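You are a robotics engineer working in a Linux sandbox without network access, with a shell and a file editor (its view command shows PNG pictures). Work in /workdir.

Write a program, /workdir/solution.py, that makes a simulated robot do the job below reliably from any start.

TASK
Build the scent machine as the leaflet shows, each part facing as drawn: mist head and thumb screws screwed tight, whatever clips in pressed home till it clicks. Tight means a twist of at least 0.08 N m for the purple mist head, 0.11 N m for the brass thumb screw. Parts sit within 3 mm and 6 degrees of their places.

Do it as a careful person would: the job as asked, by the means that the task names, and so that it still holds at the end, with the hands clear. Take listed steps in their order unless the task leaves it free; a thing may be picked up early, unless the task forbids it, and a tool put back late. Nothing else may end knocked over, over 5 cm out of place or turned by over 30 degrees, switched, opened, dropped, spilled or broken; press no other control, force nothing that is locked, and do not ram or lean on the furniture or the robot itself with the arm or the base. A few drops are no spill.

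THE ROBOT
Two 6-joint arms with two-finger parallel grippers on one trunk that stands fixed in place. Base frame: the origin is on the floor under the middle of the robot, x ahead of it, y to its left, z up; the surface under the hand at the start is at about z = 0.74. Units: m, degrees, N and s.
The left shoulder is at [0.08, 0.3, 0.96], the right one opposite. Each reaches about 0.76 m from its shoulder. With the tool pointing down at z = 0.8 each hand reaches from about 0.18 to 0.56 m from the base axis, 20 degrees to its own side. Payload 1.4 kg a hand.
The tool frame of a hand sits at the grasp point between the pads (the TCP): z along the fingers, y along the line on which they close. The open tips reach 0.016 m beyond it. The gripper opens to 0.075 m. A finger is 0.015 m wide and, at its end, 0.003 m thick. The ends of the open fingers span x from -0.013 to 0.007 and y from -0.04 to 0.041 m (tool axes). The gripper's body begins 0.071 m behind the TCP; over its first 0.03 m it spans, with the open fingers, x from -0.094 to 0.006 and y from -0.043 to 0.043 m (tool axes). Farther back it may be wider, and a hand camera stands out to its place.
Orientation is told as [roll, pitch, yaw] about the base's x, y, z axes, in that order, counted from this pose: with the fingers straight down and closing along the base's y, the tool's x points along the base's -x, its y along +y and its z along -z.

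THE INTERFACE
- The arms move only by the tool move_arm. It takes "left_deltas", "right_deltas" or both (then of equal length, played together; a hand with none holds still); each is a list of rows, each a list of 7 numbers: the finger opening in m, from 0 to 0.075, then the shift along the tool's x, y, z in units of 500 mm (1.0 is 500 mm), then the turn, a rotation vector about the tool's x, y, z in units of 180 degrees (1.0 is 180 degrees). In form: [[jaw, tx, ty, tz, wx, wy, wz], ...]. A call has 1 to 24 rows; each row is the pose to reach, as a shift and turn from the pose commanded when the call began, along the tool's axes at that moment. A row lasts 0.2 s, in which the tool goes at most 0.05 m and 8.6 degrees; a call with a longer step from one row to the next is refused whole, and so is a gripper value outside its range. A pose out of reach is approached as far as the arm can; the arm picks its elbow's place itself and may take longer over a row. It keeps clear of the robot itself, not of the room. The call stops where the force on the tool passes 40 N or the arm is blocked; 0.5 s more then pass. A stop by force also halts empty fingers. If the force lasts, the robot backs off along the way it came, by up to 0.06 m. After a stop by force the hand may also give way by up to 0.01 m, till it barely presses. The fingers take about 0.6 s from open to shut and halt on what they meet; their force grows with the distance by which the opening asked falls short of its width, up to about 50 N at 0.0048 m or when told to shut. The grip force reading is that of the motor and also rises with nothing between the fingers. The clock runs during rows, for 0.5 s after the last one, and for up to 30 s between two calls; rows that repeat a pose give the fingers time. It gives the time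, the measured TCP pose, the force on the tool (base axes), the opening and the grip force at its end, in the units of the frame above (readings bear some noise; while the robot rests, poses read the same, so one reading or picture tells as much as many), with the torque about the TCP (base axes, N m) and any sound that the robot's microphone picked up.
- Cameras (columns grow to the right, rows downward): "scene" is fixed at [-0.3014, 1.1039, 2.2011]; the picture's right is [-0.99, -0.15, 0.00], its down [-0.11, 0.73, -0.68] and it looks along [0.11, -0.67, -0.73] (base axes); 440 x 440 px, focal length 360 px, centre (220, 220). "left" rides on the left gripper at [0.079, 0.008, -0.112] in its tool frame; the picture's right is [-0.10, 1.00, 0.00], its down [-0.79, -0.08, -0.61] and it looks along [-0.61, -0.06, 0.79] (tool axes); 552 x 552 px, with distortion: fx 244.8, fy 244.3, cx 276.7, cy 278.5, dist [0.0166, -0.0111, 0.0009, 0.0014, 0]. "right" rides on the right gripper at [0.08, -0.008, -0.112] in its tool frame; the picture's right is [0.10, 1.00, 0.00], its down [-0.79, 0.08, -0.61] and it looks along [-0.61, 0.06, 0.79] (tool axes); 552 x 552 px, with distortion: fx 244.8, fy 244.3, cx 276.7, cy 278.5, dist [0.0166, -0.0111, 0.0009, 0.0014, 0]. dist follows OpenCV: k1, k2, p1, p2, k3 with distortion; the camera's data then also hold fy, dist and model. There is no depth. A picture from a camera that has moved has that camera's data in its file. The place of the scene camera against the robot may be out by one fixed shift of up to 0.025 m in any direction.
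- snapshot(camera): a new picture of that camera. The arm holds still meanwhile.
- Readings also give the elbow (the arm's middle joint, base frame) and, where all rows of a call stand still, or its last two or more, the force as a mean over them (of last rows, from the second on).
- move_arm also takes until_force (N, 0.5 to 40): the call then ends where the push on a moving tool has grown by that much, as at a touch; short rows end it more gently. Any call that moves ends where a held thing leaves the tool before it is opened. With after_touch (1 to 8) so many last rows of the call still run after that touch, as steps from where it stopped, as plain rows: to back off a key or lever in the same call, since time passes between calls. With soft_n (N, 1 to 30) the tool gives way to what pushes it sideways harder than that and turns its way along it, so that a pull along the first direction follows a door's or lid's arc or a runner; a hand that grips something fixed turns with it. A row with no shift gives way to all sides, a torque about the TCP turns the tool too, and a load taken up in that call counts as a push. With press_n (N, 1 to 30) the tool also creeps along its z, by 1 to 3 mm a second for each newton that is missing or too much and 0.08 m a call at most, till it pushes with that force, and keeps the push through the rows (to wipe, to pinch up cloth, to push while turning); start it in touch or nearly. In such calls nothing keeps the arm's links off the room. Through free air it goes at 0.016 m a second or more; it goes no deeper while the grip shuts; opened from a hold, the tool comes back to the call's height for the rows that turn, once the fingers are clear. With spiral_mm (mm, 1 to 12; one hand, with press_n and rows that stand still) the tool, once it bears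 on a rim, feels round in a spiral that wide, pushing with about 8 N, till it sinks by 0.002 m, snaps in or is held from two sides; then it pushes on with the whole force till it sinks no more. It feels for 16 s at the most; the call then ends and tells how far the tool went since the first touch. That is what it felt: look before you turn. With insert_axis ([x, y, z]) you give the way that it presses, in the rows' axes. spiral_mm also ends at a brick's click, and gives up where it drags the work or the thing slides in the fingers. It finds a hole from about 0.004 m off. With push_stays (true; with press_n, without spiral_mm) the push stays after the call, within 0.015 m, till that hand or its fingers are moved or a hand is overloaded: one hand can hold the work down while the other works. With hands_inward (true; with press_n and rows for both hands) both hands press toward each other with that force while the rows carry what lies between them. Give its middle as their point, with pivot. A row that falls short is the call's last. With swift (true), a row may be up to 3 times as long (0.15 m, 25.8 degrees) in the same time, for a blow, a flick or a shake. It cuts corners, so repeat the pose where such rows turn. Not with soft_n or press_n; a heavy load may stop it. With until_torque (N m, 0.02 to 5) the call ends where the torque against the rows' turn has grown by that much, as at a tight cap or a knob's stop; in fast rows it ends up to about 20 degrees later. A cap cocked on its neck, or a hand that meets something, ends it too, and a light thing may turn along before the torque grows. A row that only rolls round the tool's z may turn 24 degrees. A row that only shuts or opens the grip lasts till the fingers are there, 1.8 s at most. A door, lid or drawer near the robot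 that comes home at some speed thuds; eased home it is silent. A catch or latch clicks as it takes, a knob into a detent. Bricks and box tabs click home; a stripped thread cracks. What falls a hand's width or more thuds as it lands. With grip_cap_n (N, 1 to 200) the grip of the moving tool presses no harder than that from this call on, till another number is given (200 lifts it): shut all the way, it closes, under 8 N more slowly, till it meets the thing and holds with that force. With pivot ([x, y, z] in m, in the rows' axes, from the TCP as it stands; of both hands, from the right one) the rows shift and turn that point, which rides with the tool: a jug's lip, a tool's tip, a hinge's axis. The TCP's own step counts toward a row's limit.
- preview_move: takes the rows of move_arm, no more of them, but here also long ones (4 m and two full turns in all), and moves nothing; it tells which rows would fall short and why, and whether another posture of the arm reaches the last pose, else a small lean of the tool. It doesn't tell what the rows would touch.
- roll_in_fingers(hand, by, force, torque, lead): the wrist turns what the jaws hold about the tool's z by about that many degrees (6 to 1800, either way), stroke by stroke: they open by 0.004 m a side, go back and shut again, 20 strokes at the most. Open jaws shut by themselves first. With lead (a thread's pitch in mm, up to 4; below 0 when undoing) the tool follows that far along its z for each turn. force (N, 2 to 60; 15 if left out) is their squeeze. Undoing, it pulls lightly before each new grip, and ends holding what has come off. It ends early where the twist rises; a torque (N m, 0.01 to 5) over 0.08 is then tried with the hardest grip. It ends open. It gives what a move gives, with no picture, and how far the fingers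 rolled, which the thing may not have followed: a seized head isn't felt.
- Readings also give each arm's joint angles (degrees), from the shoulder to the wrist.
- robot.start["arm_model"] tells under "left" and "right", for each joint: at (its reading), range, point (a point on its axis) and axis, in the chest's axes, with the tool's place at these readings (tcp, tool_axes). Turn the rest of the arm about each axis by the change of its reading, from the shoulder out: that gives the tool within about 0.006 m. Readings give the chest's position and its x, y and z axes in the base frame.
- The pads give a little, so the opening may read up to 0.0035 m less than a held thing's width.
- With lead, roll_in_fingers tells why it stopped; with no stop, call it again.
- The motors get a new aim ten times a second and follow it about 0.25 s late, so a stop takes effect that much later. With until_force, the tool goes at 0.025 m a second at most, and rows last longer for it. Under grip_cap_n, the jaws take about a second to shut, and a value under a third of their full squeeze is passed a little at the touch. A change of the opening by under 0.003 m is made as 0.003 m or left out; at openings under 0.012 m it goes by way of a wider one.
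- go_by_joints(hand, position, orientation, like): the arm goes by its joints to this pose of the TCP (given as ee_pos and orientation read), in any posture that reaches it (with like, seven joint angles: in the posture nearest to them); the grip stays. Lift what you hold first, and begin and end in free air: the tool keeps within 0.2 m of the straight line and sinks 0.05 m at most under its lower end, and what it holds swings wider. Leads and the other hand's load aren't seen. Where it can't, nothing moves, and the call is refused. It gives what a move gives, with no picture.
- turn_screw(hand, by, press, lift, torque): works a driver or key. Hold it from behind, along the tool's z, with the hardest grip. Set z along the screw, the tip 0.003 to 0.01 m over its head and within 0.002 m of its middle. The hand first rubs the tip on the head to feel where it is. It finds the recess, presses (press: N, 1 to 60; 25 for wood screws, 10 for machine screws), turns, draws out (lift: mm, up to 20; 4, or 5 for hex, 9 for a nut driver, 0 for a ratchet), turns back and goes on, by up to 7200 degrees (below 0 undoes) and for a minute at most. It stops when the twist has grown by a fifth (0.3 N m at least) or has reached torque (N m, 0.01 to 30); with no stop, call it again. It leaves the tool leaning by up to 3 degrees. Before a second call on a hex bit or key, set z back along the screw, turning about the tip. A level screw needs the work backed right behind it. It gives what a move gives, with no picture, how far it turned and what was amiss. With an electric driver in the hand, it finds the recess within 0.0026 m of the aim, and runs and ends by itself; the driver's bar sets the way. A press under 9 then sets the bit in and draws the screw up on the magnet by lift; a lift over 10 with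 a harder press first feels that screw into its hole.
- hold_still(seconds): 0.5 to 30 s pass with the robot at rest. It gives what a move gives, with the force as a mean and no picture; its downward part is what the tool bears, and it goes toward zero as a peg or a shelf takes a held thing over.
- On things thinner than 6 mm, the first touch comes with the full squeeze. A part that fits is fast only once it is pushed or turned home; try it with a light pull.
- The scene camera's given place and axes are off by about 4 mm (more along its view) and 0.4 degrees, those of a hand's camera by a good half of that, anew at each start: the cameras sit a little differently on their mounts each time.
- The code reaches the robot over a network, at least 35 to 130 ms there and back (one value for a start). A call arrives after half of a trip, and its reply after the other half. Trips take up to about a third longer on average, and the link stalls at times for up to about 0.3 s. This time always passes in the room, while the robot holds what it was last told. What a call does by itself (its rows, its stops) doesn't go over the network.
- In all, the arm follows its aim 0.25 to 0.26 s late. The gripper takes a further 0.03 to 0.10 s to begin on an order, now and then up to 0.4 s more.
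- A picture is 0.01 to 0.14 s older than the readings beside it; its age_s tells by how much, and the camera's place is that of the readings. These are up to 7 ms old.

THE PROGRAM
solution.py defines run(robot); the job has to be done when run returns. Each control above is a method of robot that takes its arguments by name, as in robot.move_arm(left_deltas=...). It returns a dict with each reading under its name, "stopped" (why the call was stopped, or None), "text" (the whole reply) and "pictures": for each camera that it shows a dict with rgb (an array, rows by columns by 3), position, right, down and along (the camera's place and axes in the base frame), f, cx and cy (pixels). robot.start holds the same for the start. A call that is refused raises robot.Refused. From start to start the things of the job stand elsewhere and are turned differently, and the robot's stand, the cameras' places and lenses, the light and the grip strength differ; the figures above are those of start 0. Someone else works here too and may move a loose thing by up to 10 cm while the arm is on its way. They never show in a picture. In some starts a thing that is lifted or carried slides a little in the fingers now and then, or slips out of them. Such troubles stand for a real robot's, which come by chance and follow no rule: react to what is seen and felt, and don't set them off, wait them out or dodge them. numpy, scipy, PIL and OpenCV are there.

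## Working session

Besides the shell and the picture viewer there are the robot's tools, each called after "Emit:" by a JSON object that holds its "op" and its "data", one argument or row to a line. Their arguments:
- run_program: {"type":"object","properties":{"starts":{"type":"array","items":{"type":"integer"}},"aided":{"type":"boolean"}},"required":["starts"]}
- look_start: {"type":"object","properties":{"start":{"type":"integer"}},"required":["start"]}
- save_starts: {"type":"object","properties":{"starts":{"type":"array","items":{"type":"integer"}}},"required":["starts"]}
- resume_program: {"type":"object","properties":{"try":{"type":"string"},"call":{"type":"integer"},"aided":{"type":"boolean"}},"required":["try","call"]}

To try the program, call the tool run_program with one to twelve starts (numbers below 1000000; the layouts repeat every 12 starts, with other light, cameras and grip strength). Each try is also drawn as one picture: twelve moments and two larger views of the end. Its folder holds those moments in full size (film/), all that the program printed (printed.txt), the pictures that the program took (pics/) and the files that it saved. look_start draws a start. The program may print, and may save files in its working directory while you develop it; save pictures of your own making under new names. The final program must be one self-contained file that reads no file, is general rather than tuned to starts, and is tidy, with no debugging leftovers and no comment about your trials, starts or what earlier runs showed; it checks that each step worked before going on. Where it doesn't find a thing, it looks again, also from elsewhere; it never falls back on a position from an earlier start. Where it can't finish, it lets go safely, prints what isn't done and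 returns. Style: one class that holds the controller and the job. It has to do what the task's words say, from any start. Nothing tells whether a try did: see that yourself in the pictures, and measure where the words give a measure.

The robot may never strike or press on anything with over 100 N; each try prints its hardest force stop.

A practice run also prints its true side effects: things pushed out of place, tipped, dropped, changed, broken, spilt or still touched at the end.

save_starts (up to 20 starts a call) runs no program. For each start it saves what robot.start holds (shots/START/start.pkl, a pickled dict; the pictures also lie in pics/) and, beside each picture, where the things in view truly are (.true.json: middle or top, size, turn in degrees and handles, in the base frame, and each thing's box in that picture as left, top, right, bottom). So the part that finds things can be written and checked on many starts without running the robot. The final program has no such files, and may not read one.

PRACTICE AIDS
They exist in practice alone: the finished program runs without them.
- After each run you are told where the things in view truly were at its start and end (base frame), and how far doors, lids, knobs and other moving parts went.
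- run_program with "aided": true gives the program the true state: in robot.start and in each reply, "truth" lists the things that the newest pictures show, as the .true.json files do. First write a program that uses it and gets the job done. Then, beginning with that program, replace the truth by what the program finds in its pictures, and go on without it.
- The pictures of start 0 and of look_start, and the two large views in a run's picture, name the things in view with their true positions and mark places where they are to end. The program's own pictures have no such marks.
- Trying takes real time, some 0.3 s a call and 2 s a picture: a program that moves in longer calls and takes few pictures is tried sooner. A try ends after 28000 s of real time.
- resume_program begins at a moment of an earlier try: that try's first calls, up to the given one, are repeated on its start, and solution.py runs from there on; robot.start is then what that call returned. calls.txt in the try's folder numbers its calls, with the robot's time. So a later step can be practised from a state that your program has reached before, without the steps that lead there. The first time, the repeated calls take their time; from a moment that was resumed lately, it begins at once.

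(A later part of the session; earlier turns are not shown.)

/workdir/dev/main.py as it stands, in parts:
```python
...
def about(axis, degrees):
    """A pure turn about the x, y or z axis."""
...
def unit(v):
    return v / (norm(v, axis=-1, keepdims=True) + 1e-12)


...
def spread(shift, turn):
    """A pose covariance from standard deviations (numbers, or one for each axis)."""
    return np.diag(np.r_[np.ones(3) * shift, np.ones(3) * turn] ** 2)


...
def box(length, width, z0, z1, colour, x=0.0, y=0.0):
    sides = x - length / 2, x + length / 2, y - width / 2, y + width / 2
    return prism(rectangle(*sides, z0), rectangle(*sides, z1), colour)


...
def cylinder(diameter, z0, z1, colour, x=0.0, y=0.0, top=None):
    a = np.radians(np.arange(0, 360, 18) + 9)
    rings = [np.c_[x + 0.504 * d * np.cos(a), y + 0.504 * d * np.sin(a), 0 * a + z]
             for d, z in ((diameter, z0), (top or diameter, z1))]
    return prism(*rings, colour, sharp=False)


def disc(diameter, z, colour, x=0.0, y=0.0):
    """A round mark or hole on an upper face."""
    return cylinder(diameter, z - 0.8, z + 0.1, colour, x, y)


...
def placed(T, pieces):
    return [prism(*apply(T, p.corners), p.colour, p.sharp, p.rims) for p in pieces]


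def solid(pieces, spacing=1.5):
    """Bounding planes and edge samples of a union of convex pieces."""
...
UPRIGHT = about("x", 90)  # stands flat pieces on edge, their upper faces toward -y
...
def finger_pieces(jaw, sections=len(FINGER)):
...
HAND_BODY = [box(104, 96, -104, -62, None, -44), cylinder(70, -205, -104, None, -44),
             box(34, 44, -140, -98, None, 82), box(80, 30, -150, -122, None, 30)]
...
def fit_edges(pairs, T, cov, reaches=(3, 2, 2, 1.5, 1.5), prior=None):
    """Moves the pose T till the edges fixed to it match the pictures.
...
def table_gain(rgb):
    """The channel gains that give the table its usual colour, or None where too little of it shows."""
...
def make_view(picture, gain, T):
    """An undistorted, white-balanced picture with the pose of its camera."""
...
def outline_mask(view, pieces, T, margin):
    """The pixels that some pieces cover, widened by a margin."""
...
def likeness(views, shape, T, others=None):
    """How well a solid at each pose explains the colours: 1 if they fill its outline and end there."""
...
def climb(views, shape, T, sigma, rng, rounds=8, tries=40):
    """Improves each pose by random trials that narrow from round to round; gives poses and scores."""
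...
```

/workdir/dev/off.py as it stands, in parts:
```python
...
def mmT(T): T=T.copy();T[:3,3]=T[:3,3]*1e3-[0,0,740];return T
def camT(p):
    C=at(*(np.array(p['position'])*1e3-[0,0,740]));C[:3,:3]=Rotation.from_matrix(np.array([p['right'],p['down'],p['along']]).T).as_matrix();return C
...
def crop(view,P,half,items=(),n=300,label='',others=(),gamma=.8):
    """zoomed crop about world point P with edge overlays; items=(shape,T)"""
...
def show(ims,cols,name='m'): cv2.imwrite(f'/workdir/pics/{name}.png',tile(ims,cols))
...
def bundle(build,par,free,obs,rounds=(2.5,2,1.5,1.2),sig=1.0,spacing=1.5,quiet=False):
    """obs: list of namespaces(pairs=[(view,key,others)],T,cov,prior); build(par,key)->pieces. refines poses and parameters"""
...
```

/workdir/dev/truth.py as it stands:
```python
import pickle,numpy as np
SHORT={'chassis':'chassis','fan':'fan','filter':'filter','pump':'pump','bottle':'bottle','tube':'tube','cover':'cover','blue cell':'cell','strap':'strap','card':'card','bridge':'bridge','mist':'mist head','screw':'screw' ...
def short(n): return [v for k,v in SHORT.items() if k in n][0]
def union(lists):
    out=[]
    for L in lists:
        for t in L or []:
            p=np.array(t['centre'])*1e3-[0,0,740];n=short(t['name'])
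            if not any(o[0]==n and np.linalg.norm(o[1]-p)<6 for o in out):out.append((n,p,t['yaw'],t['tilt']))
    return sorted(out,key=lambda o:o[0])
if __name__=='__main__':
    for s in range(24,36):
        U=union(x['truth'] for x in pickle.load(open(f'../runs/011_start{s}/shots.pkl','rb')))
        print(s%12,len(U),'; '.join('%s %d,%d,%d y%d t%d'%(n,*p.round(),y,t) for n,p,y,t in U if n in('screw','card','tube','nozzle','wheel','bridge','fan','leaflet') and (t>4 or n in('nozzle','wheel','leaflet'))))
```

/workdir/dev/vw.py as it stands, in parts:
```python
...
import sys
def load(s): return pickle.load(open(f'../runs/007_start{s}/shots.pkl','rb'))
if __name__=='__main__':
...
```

View /workdir/pics/m.png

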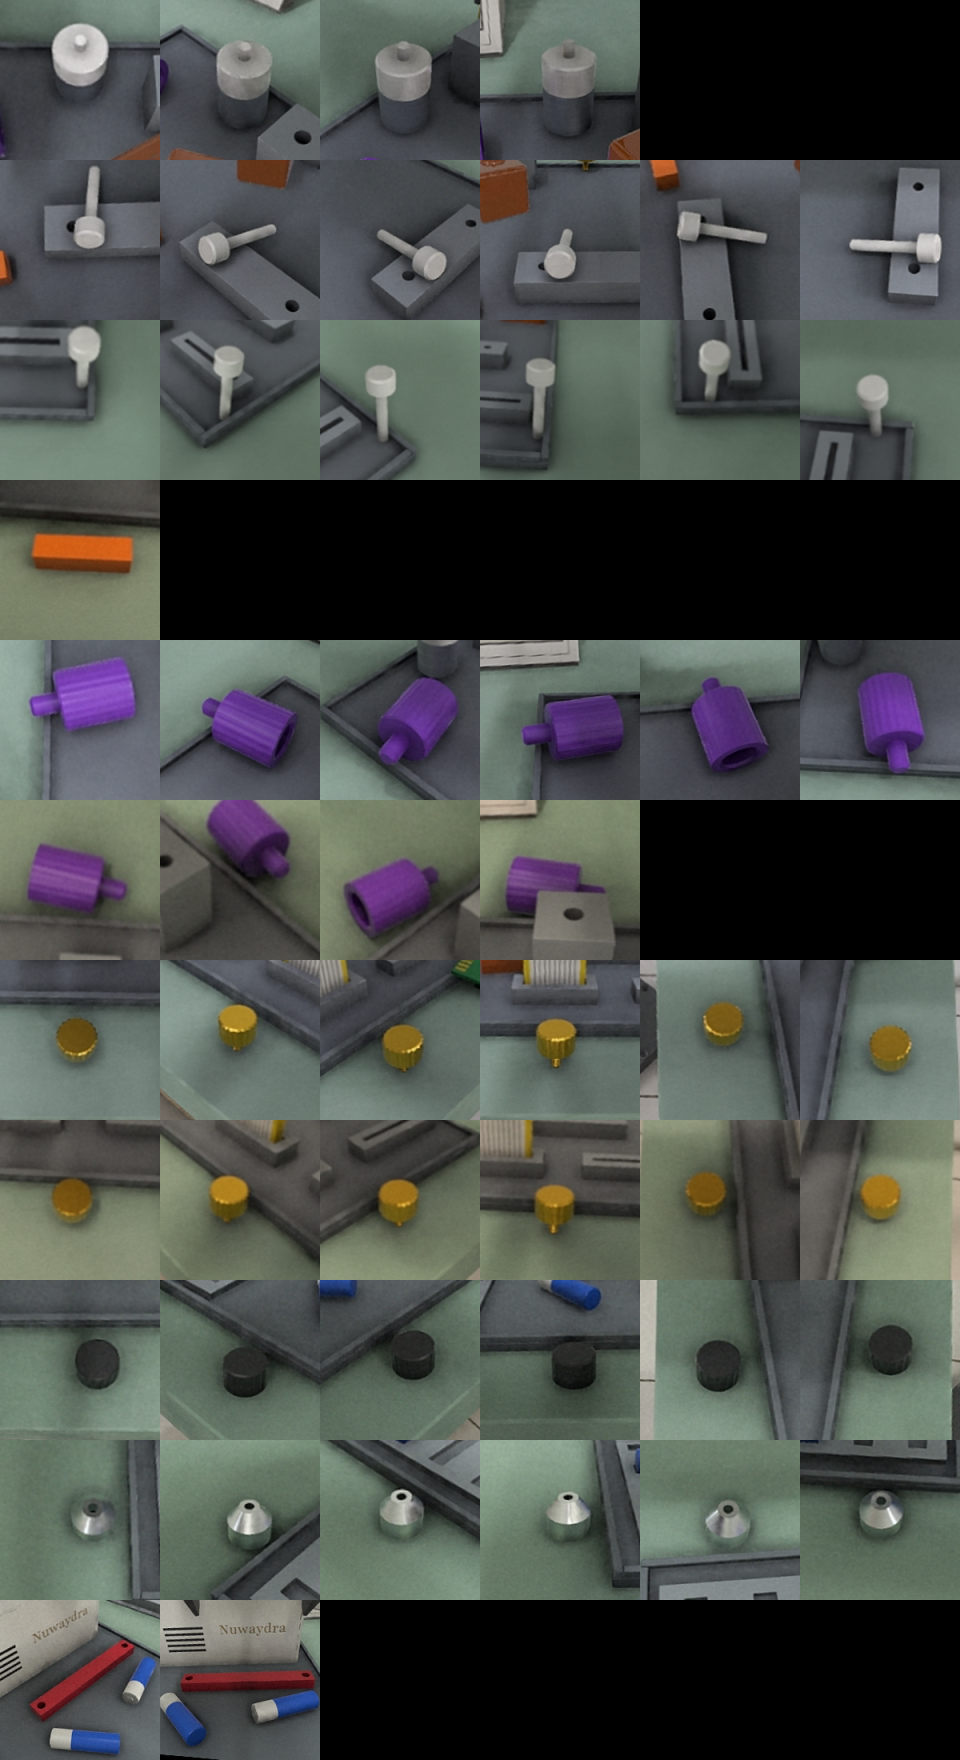

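```bash
cd /workdir/dev; export OMP_NUM_THREADS=1; cat > fitparts.py <<'E'
from off import *
from truth import short
def cy(d,a,b,c,**k):return cylinder(d,a,b,c,**k)
B={
'cell':(lambda p:placed(about('y',90),[cy(p['d'],-25,p['m'],'blue'),cy(p['d'],p['m'],p['e'],'white'),cy(p['bd'],p['e'],25,'white')]),dict(d=14.5,m=11,e=23.8,bd=5),'d m e'),
'card':(lambda p:placed(UPRIGHT,[box(50,p['h'],-p['t']/2,p['t']/2,'green')]+[box(p['w'],p['l'],-p['t']/2-.05,p['t']/2+.05,'gold',p['x']+p['p']*k,p['y']) for k in range(-4,5)]),dict(h=38,t=2.4,w=2.8,l=8,p=5,x=0,y=-14),'h t w l p x y'),
'fan':(lambda p:placed(UPRIGHT,[box(40,40,-p['t']/2,p['t']/2,'black'),cy(p['d'],-p['t']/2-.1,p['t']/2+.1,'grey')]),dict(t=12,d=12),'t d'),
'filter':(lambda p:[box(40,p['t'],-20,20,'yellow'),box(p['w'],p['t']+.2,-p['h']/2,p['h']/2,'white')],dict(t=8,w=33,h=33),'t w h'),
'bottle':(lambda p:[box(36,36,-23,p['h'],'brown'),cy(p['d'],p['h'],p['top'],'brown'),disc(p['hole'],p['top'],'brown')],dict(h=13,d=18,hole=8,top=23),'h d hole top'),
'pump':(lambda p:[cy(27,p['b'],p['m'],'grey'),cy(27,p['m'],p['h'],'white'),cy(p['d'],p['h'],25,'white')],dict(m=2,h=18,d=6,b=-25),'m h d b'),
'tube':(lambda p:[cy(p['d'],-23.5,p['m'],'white'),cy(p['D'],p['m'],23.5,'white')],dict(d=5.5,m=14,D=14),'d m D'),
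'bridge':(lambda p:[box(50,p['w'],-p['h']/2,p['h']/2,'orange')],dict(w=14,h=14),'w h'),
'mist head':(lambda p:[cy(p['D'],-24,p['m'],'purple'),cy(p['d'],p['m'],24,'purple'),cy(p['hole'],-24.1,-23,'purple')],dict(D=30,m=12,d=10,hole=19),'D m d hole'),
'screw':(lambda p:[cy(p['d'],p['b'],p['m'],'brass'),cy(20,p['m'],12,'brass')],dict(d=5,m=0,b=-12),'d m b'),
'wheel':(lambda p:[cy(22,-7,p['h'],'black')],dict(h=7),'h'),
'nozzle':(lambda p:[cy(22,p['b'],p['m'],None),cy(22,p['m'],9.5,'silver',top=p['d']),disc(p['hole'],9.5,'black')],dict(m=1,d=9,hole=5,b=-9.5),'m d hole b'),
'strap':(lambda p:[box(p['w'],120,-p['h']/2,p['h']/2,'red')]+[cy(p['d'],-p['h']/2-.1,p['h']/2+.1,None,y=s*p['y']) for s in(-1,1)],dict(w=16,h=10,d=7,y=53.5),'w h d y'),
}
def closeups(kinds):
    out={k:[] for k in kinds}
    for s in (0,2,3):
        gain={}
        for p in pickle.load(open(f'../runs/007_start{s}/shots.pkl','rb')):
            g=table_gain(p['rgb'])
            if g is not None:gain[p['hand']]=g
            if len(p['tag'])<2 or short(p['tag'][0]) not in kinds or p['hand'] not in gain:continue
            k=short(p['tag'][0]);v=make_view(p,gain[p['hand']],camT(p));v.free[4:-4,4:-4]=1
            tool=mmT(p['T']);v.free&=1-outline_mask(v,finger_pieces(75)+HAND_BODY[:1],tool,7)
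            c=np.array(p['tag'][1])*1e3-[0,0,740];t=min(p['truth'],key=lambda t:norm(np.array(t['centre'])-p['tag'][1]))
            out[k].append((v,c,t,s))
    return out
if __name__=='__main__':
  rng=np.random.default_rng(0);ims=[]
  for k in sys.argv[1:]:
    k=k.replace('_',' ');f,par,free=B[k];S=solid(f(par));obs=[]
    for v,c,t,s in closeups([k])[k][:30]:
        T=np.array([np.eye(4)]*4000);T[:,:3,:3]=Rotation.random(4000,rng).as_matrix()
        if t['tilt']==0 and k!='cell':T=about('z',t['yaw']+0*T[:,0,0])
        if k=='cell':T=about('z',t['yaw']+0*T[:,0,0])
        if k=='card':T=about('z',t['yaw']+0*T[:,0,0])@about('x',90)
        ray=unit(c-v.T[:3,3]);j=rng.normal(size=(4000,3))*10;T[:,:3,3]=c+j-np.outer(j@ray,ray)
        T=T[np.argsort(-likeness([v],S,T))[:8]];free_rot=t['tilt']!=0 and k not in('cell','card')
        T,sc=climb([v],S,T,np.r_[2,2,2,[12 if free_rot else 1]*3],rng);T=T[sc.argmax()]
        fit=fit_edges([(v,S,np.eye(4),[])],T,spread(6,8 if free_rot or k=='card' else 3),(4,3,2,2,1.5,1.5))
        if fit.support>.55 and sc.max()>.45:obs.append(SimpleNamespace(pairs=[(v,0,[])],T=fit.T,cov=spread(6,8 if free_rot or k=='card' else 3),prior=T,sc=sc.max(),sup=fit.support))
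    print(k,len(obs),'like %.2f sup %.2f'%(np.median([o.sc for o in obs]),np.median([o.sup for o in obs])),end=' ')
    bundle(lambda p,_:f(p),par,free.split(),obs,(2.5,2,2,1.5,1.5,1.2),sig=.3,spacing=1)
    S=solid(f(par));ims+=[crop(o.pairs[0][0],o.T[:3,3],S.radius*1.1,[(S,o.T)],170) for o in obs[::max(1,len(obs)//4)][:4]]
  show(ims,8)
E
python3 fitparts.py cell card fan filter bottle pump tube bridge mist_head screw wheel nozzle strap
```

```text
Traceback (most recent call last):
  File "/workdir/dev/fitparts.py", line 36, in <module>
    for v,c,t,s in closeups([k])[k][:30]:
                   ~~~~~~~~^^^^^
  File "/workdir/dev/fitparts.py", line 26, in closeups
    if len(p['tag'])<2 or short(p['tag'][0]) not in kinds or p['hand'] not in gain:continue
                          ~~~~~^^^^^^^^^^^^^
  File "/workdir/dev/truth.py", line 3, in short
    def short(n): return [v for k,v in SHORT.items() if k in n][0]
                         ~~~~~~~~~~~~~~~~~~~~~~~~~~~~~~~~~~~~~~^^^
IndexError: list index out of range
```

View /workdir/pics/m.png

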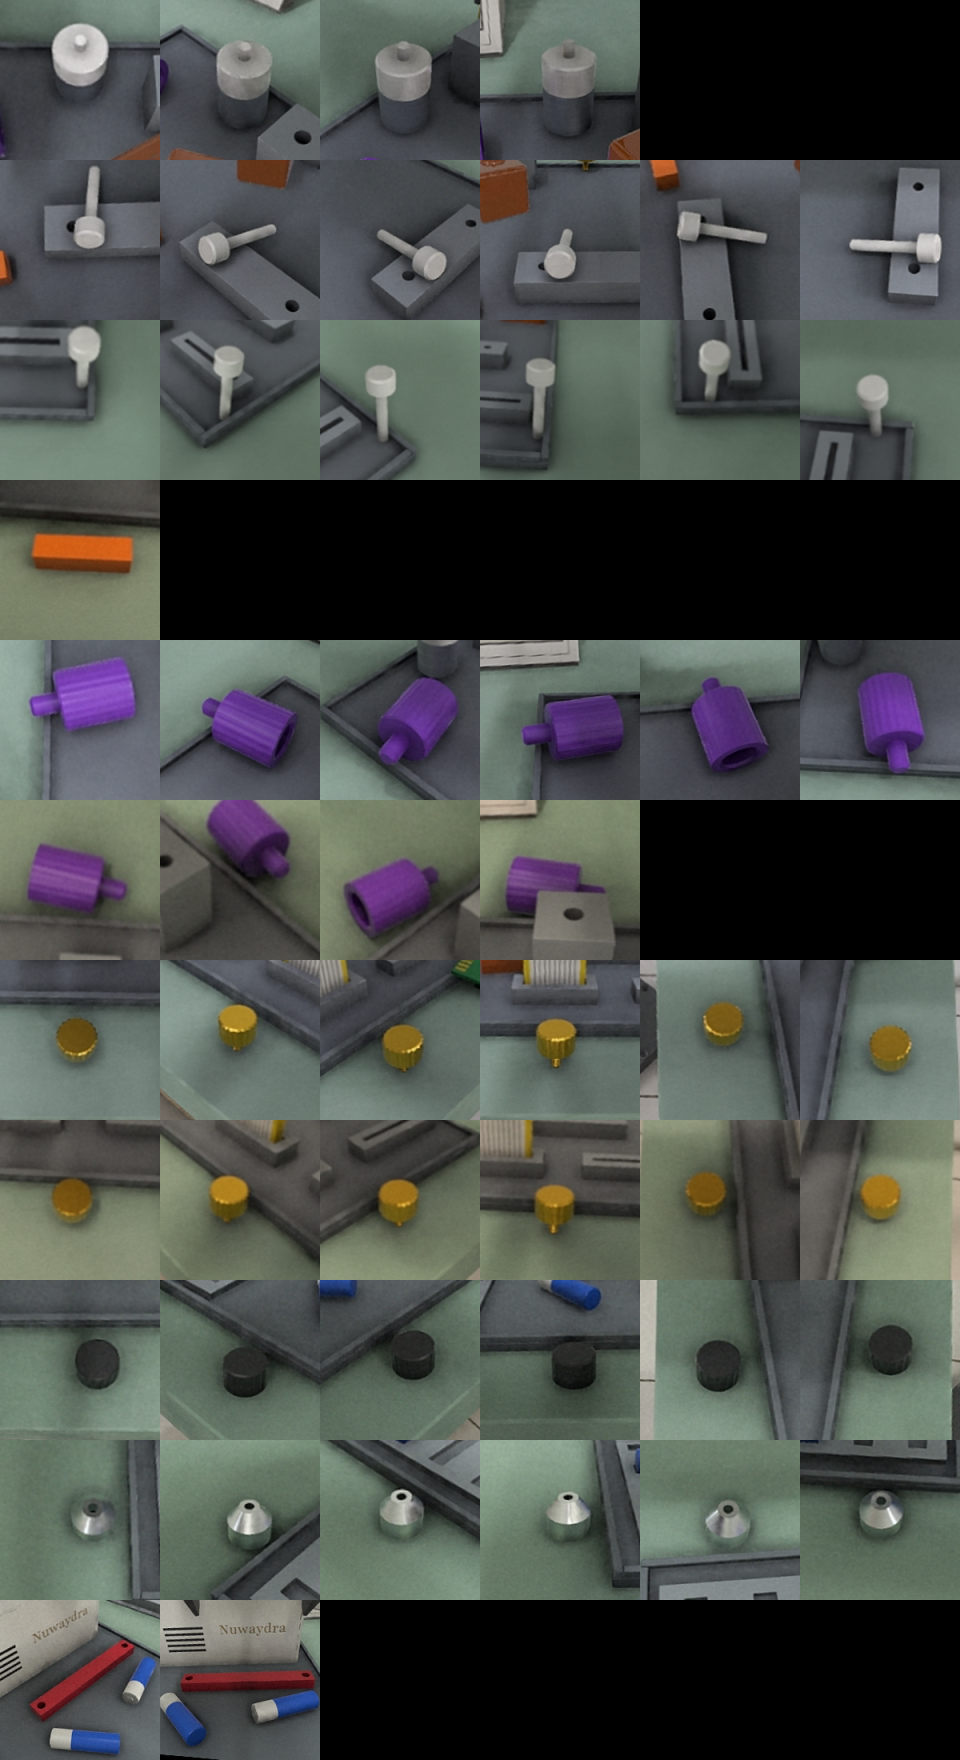

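```bash
cd /workdir/dev; export OMP_NUM_THREADS=1; python3 - <<'E'
import pickle
print({(p['tag'][0],len(p['tag'])) for p in pickle.load(open('../runs/007_start0/shots.pkl','rb'))})
E
sed -i "s/def short(n): .*/def short(n): return ([v for k,v in SHORT.items() if k in n]+[n])[0]/" truth.py
python3 fitparts.py cell card fan filter bottle pump tube bridge mist_head screw wheel nozzle strap
```

```text
{('blue cell', 2), ('orange air bridge', 2), ('purple mist head', 2), ('jaw', 2), ('brass thumb screw', 2), ('black fan', 2), ('survey', 1), ('black timer wheel', 2), ('silver nozzle', 2), ('square oil bottle', 2), ('air pump', 2), ('green circuit card', 2), ('yellow air filter', 2), ('red cell strap', 2), ('white suction tube', 2), ('white cover', 2)}
cell 17 like 0.78 sup 0.76 d=14.86(0.12) m=8.97(0.26) e=24.20(0.38) | med res 0.15
card 14 like 0.83 sup 0.81 h=37.41(0.14) t=2.33(0.06) w=2.72(0.03) l=7.46(0.06) p=5.02(0.01) x=0.05(0.04) y=-14.90(0.06) | med res 0.14
fan 9 like 0.72 sup 0.71 t=11.46(0.06) d=14.19(0.12) | med res 0.19
filter 16 like 0.57 sup 0.75 t=7.86(0.03) w=32.59(0.08) h=33.54(0.11) | med res 0.22
bottle 7 like 0.81 sup 0.69 h=11.94(0.12) d=17.18(0.08) hole=8.50(0.15) top=22.17(0.14) | med res 0.25
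pump 2 like 0.59 sup 0.80 m=-0.47(1.06) h=14.92(1.17) d=4.00(0.37) b=-25.24(1.35) | med res 0.11
tube 12 like 0.76 sup 0.81 d=5.78(0.08) m=15.08(0.13) D=14.26(0.16) | med res 0.14
bridge 11 like 0.69 sup 0.92 w=13.81(0.06) h=13.30(0.10) | med res 0.11
mist head 8 like 0.86 sup 0.71 D=30.07(0.09) m=12.09(0.09) d=9.81(0.09) hole=23.84(1.18) | med res 0.23
screw 24 like 0.69 sup 0.84 d=4.59(0.17) m=0.90(0.09) b=-12.00(1.83) | med res 0.19
wheel 5 like 0.81 sup 0.69 h=6.88(0.24) | med res 0.20
nozzle 4 like 0.59 sup 0.57 m=1.41(0.14) d=10.12(0.13) hole=5.00(1.83) b=-9.12(0.29) | med res 0.17
strap 6 like 0.86 sup 0.92 w=15.66(0.14) h=9.59(0.06) d=6.32(1.83) y=53.62(1.83) | med res 0.10
```

View /workdir/pics/m.png

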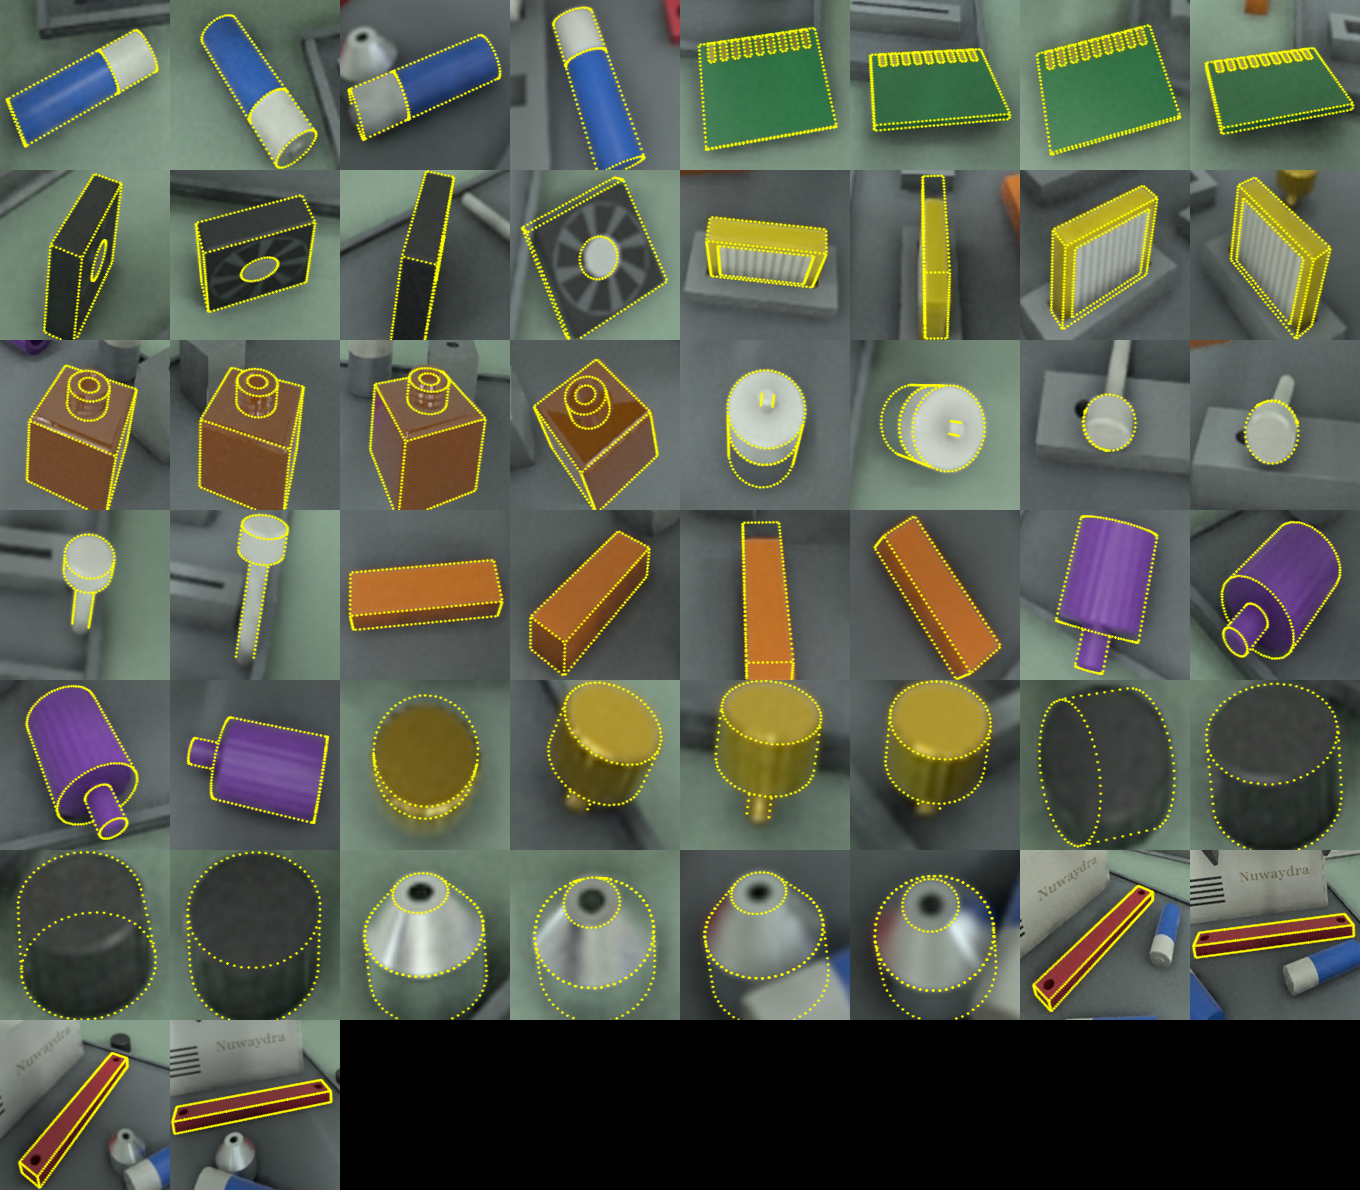

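```bash
cd /workdir/dev; export OMP_NUM_THREADS=1; python3 - <<'E'
import pickle,glob,re
for s in range(24,36):
    L=[t for x in pickle.load(open(f'../runs/011_start{s}/shots.pkl','rb')) for t in x['truth'] or [] if any(k in t['name'] for k in('leaflet','board','tray','cover'))]
    print(s,{t['name'][:9]:(t['centre'],t['yaw'])+((t['size'],t['tilt']) if 'leaf' in t['name'] else ()) for t in L})
E
python3 - <<'E'
import sys;sys.path.insert(0,'/workdir/dev')
from off import *
ims=[]
for s,ks in((24,(1,5,12)),(28,(1,5,12))):
    A=pickle.load(open(f'/workdir/runs/011_start{s}/shots.pkl','rb'))
    ims+=[np.ascontiguousarray(A[k]['picture']['rgb'][:400][::-1,::-1,::-1]) for k in ks]
show(ims,3)
E
```

```text
24 {'white cov': ([0.572, 0.185, 0.794], -90.0), 'machine f': ([0.512, -0.449, 0.763], -90.0), 'scent mac': ([0.794, -0.136, 0.873], -84.0, [0.42, 0.193, 0.265], 0)}
25 {'white cov': ([0.622, 0.235, 0.794], -90.0), 'machine p': ([0.553, 0.235, 0.745], -90.0)}
26 {'white cov': ([0.622, 0.335, 0.794], -90.0), 'machine p': ([0.553, 0.335, 0.745], -90.0), 'scent mac': ([0.884, -0.025, 0.873], -78.0, [0.42, 0.193, 0.265], 0), 'machine f': ([0.553, -0.275, 0.763], -90.0)}
27 {'white cov': ([0.572, 0.185, 0.794], -90.0)}
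28 {'white cov': ([0.623, 0.238, 0.794], -92.0)}
29 {'white cov': ([0.622, 0.185, 0.794], -90.0)}
30 {'white cov': ([0.622, 0.385, 0.794], -90.0), 'machine p': ([0.553, 0.385, 0.745], -90.0), 'machine f': ([0.553, -0.225, 0.763], -90.0), 'scent mac': ([0.888, 0.03, 0.873], -71.0, [0.42, 0.193, 0.265], 0)}
31 {'white cov': ([0.622, 0.285, 0.794], -90.0)}
32 {'white cov': ([0.622, 0.349, 0.794], -89.0)}
33 {'white cov': ([0.622, 0.235, 0.794], -90.0)}
34 {'white cov': ([0.572, 0.235, 0.794], -90.0), 'machine p': ([0.503, 0.235, 0.745], -90.0), 'machine f': ([0.503, -0.375, 0.763], -90.0)}
35 {'white cov': ([0.622, 0.385, 0.794], -90.0)}
```

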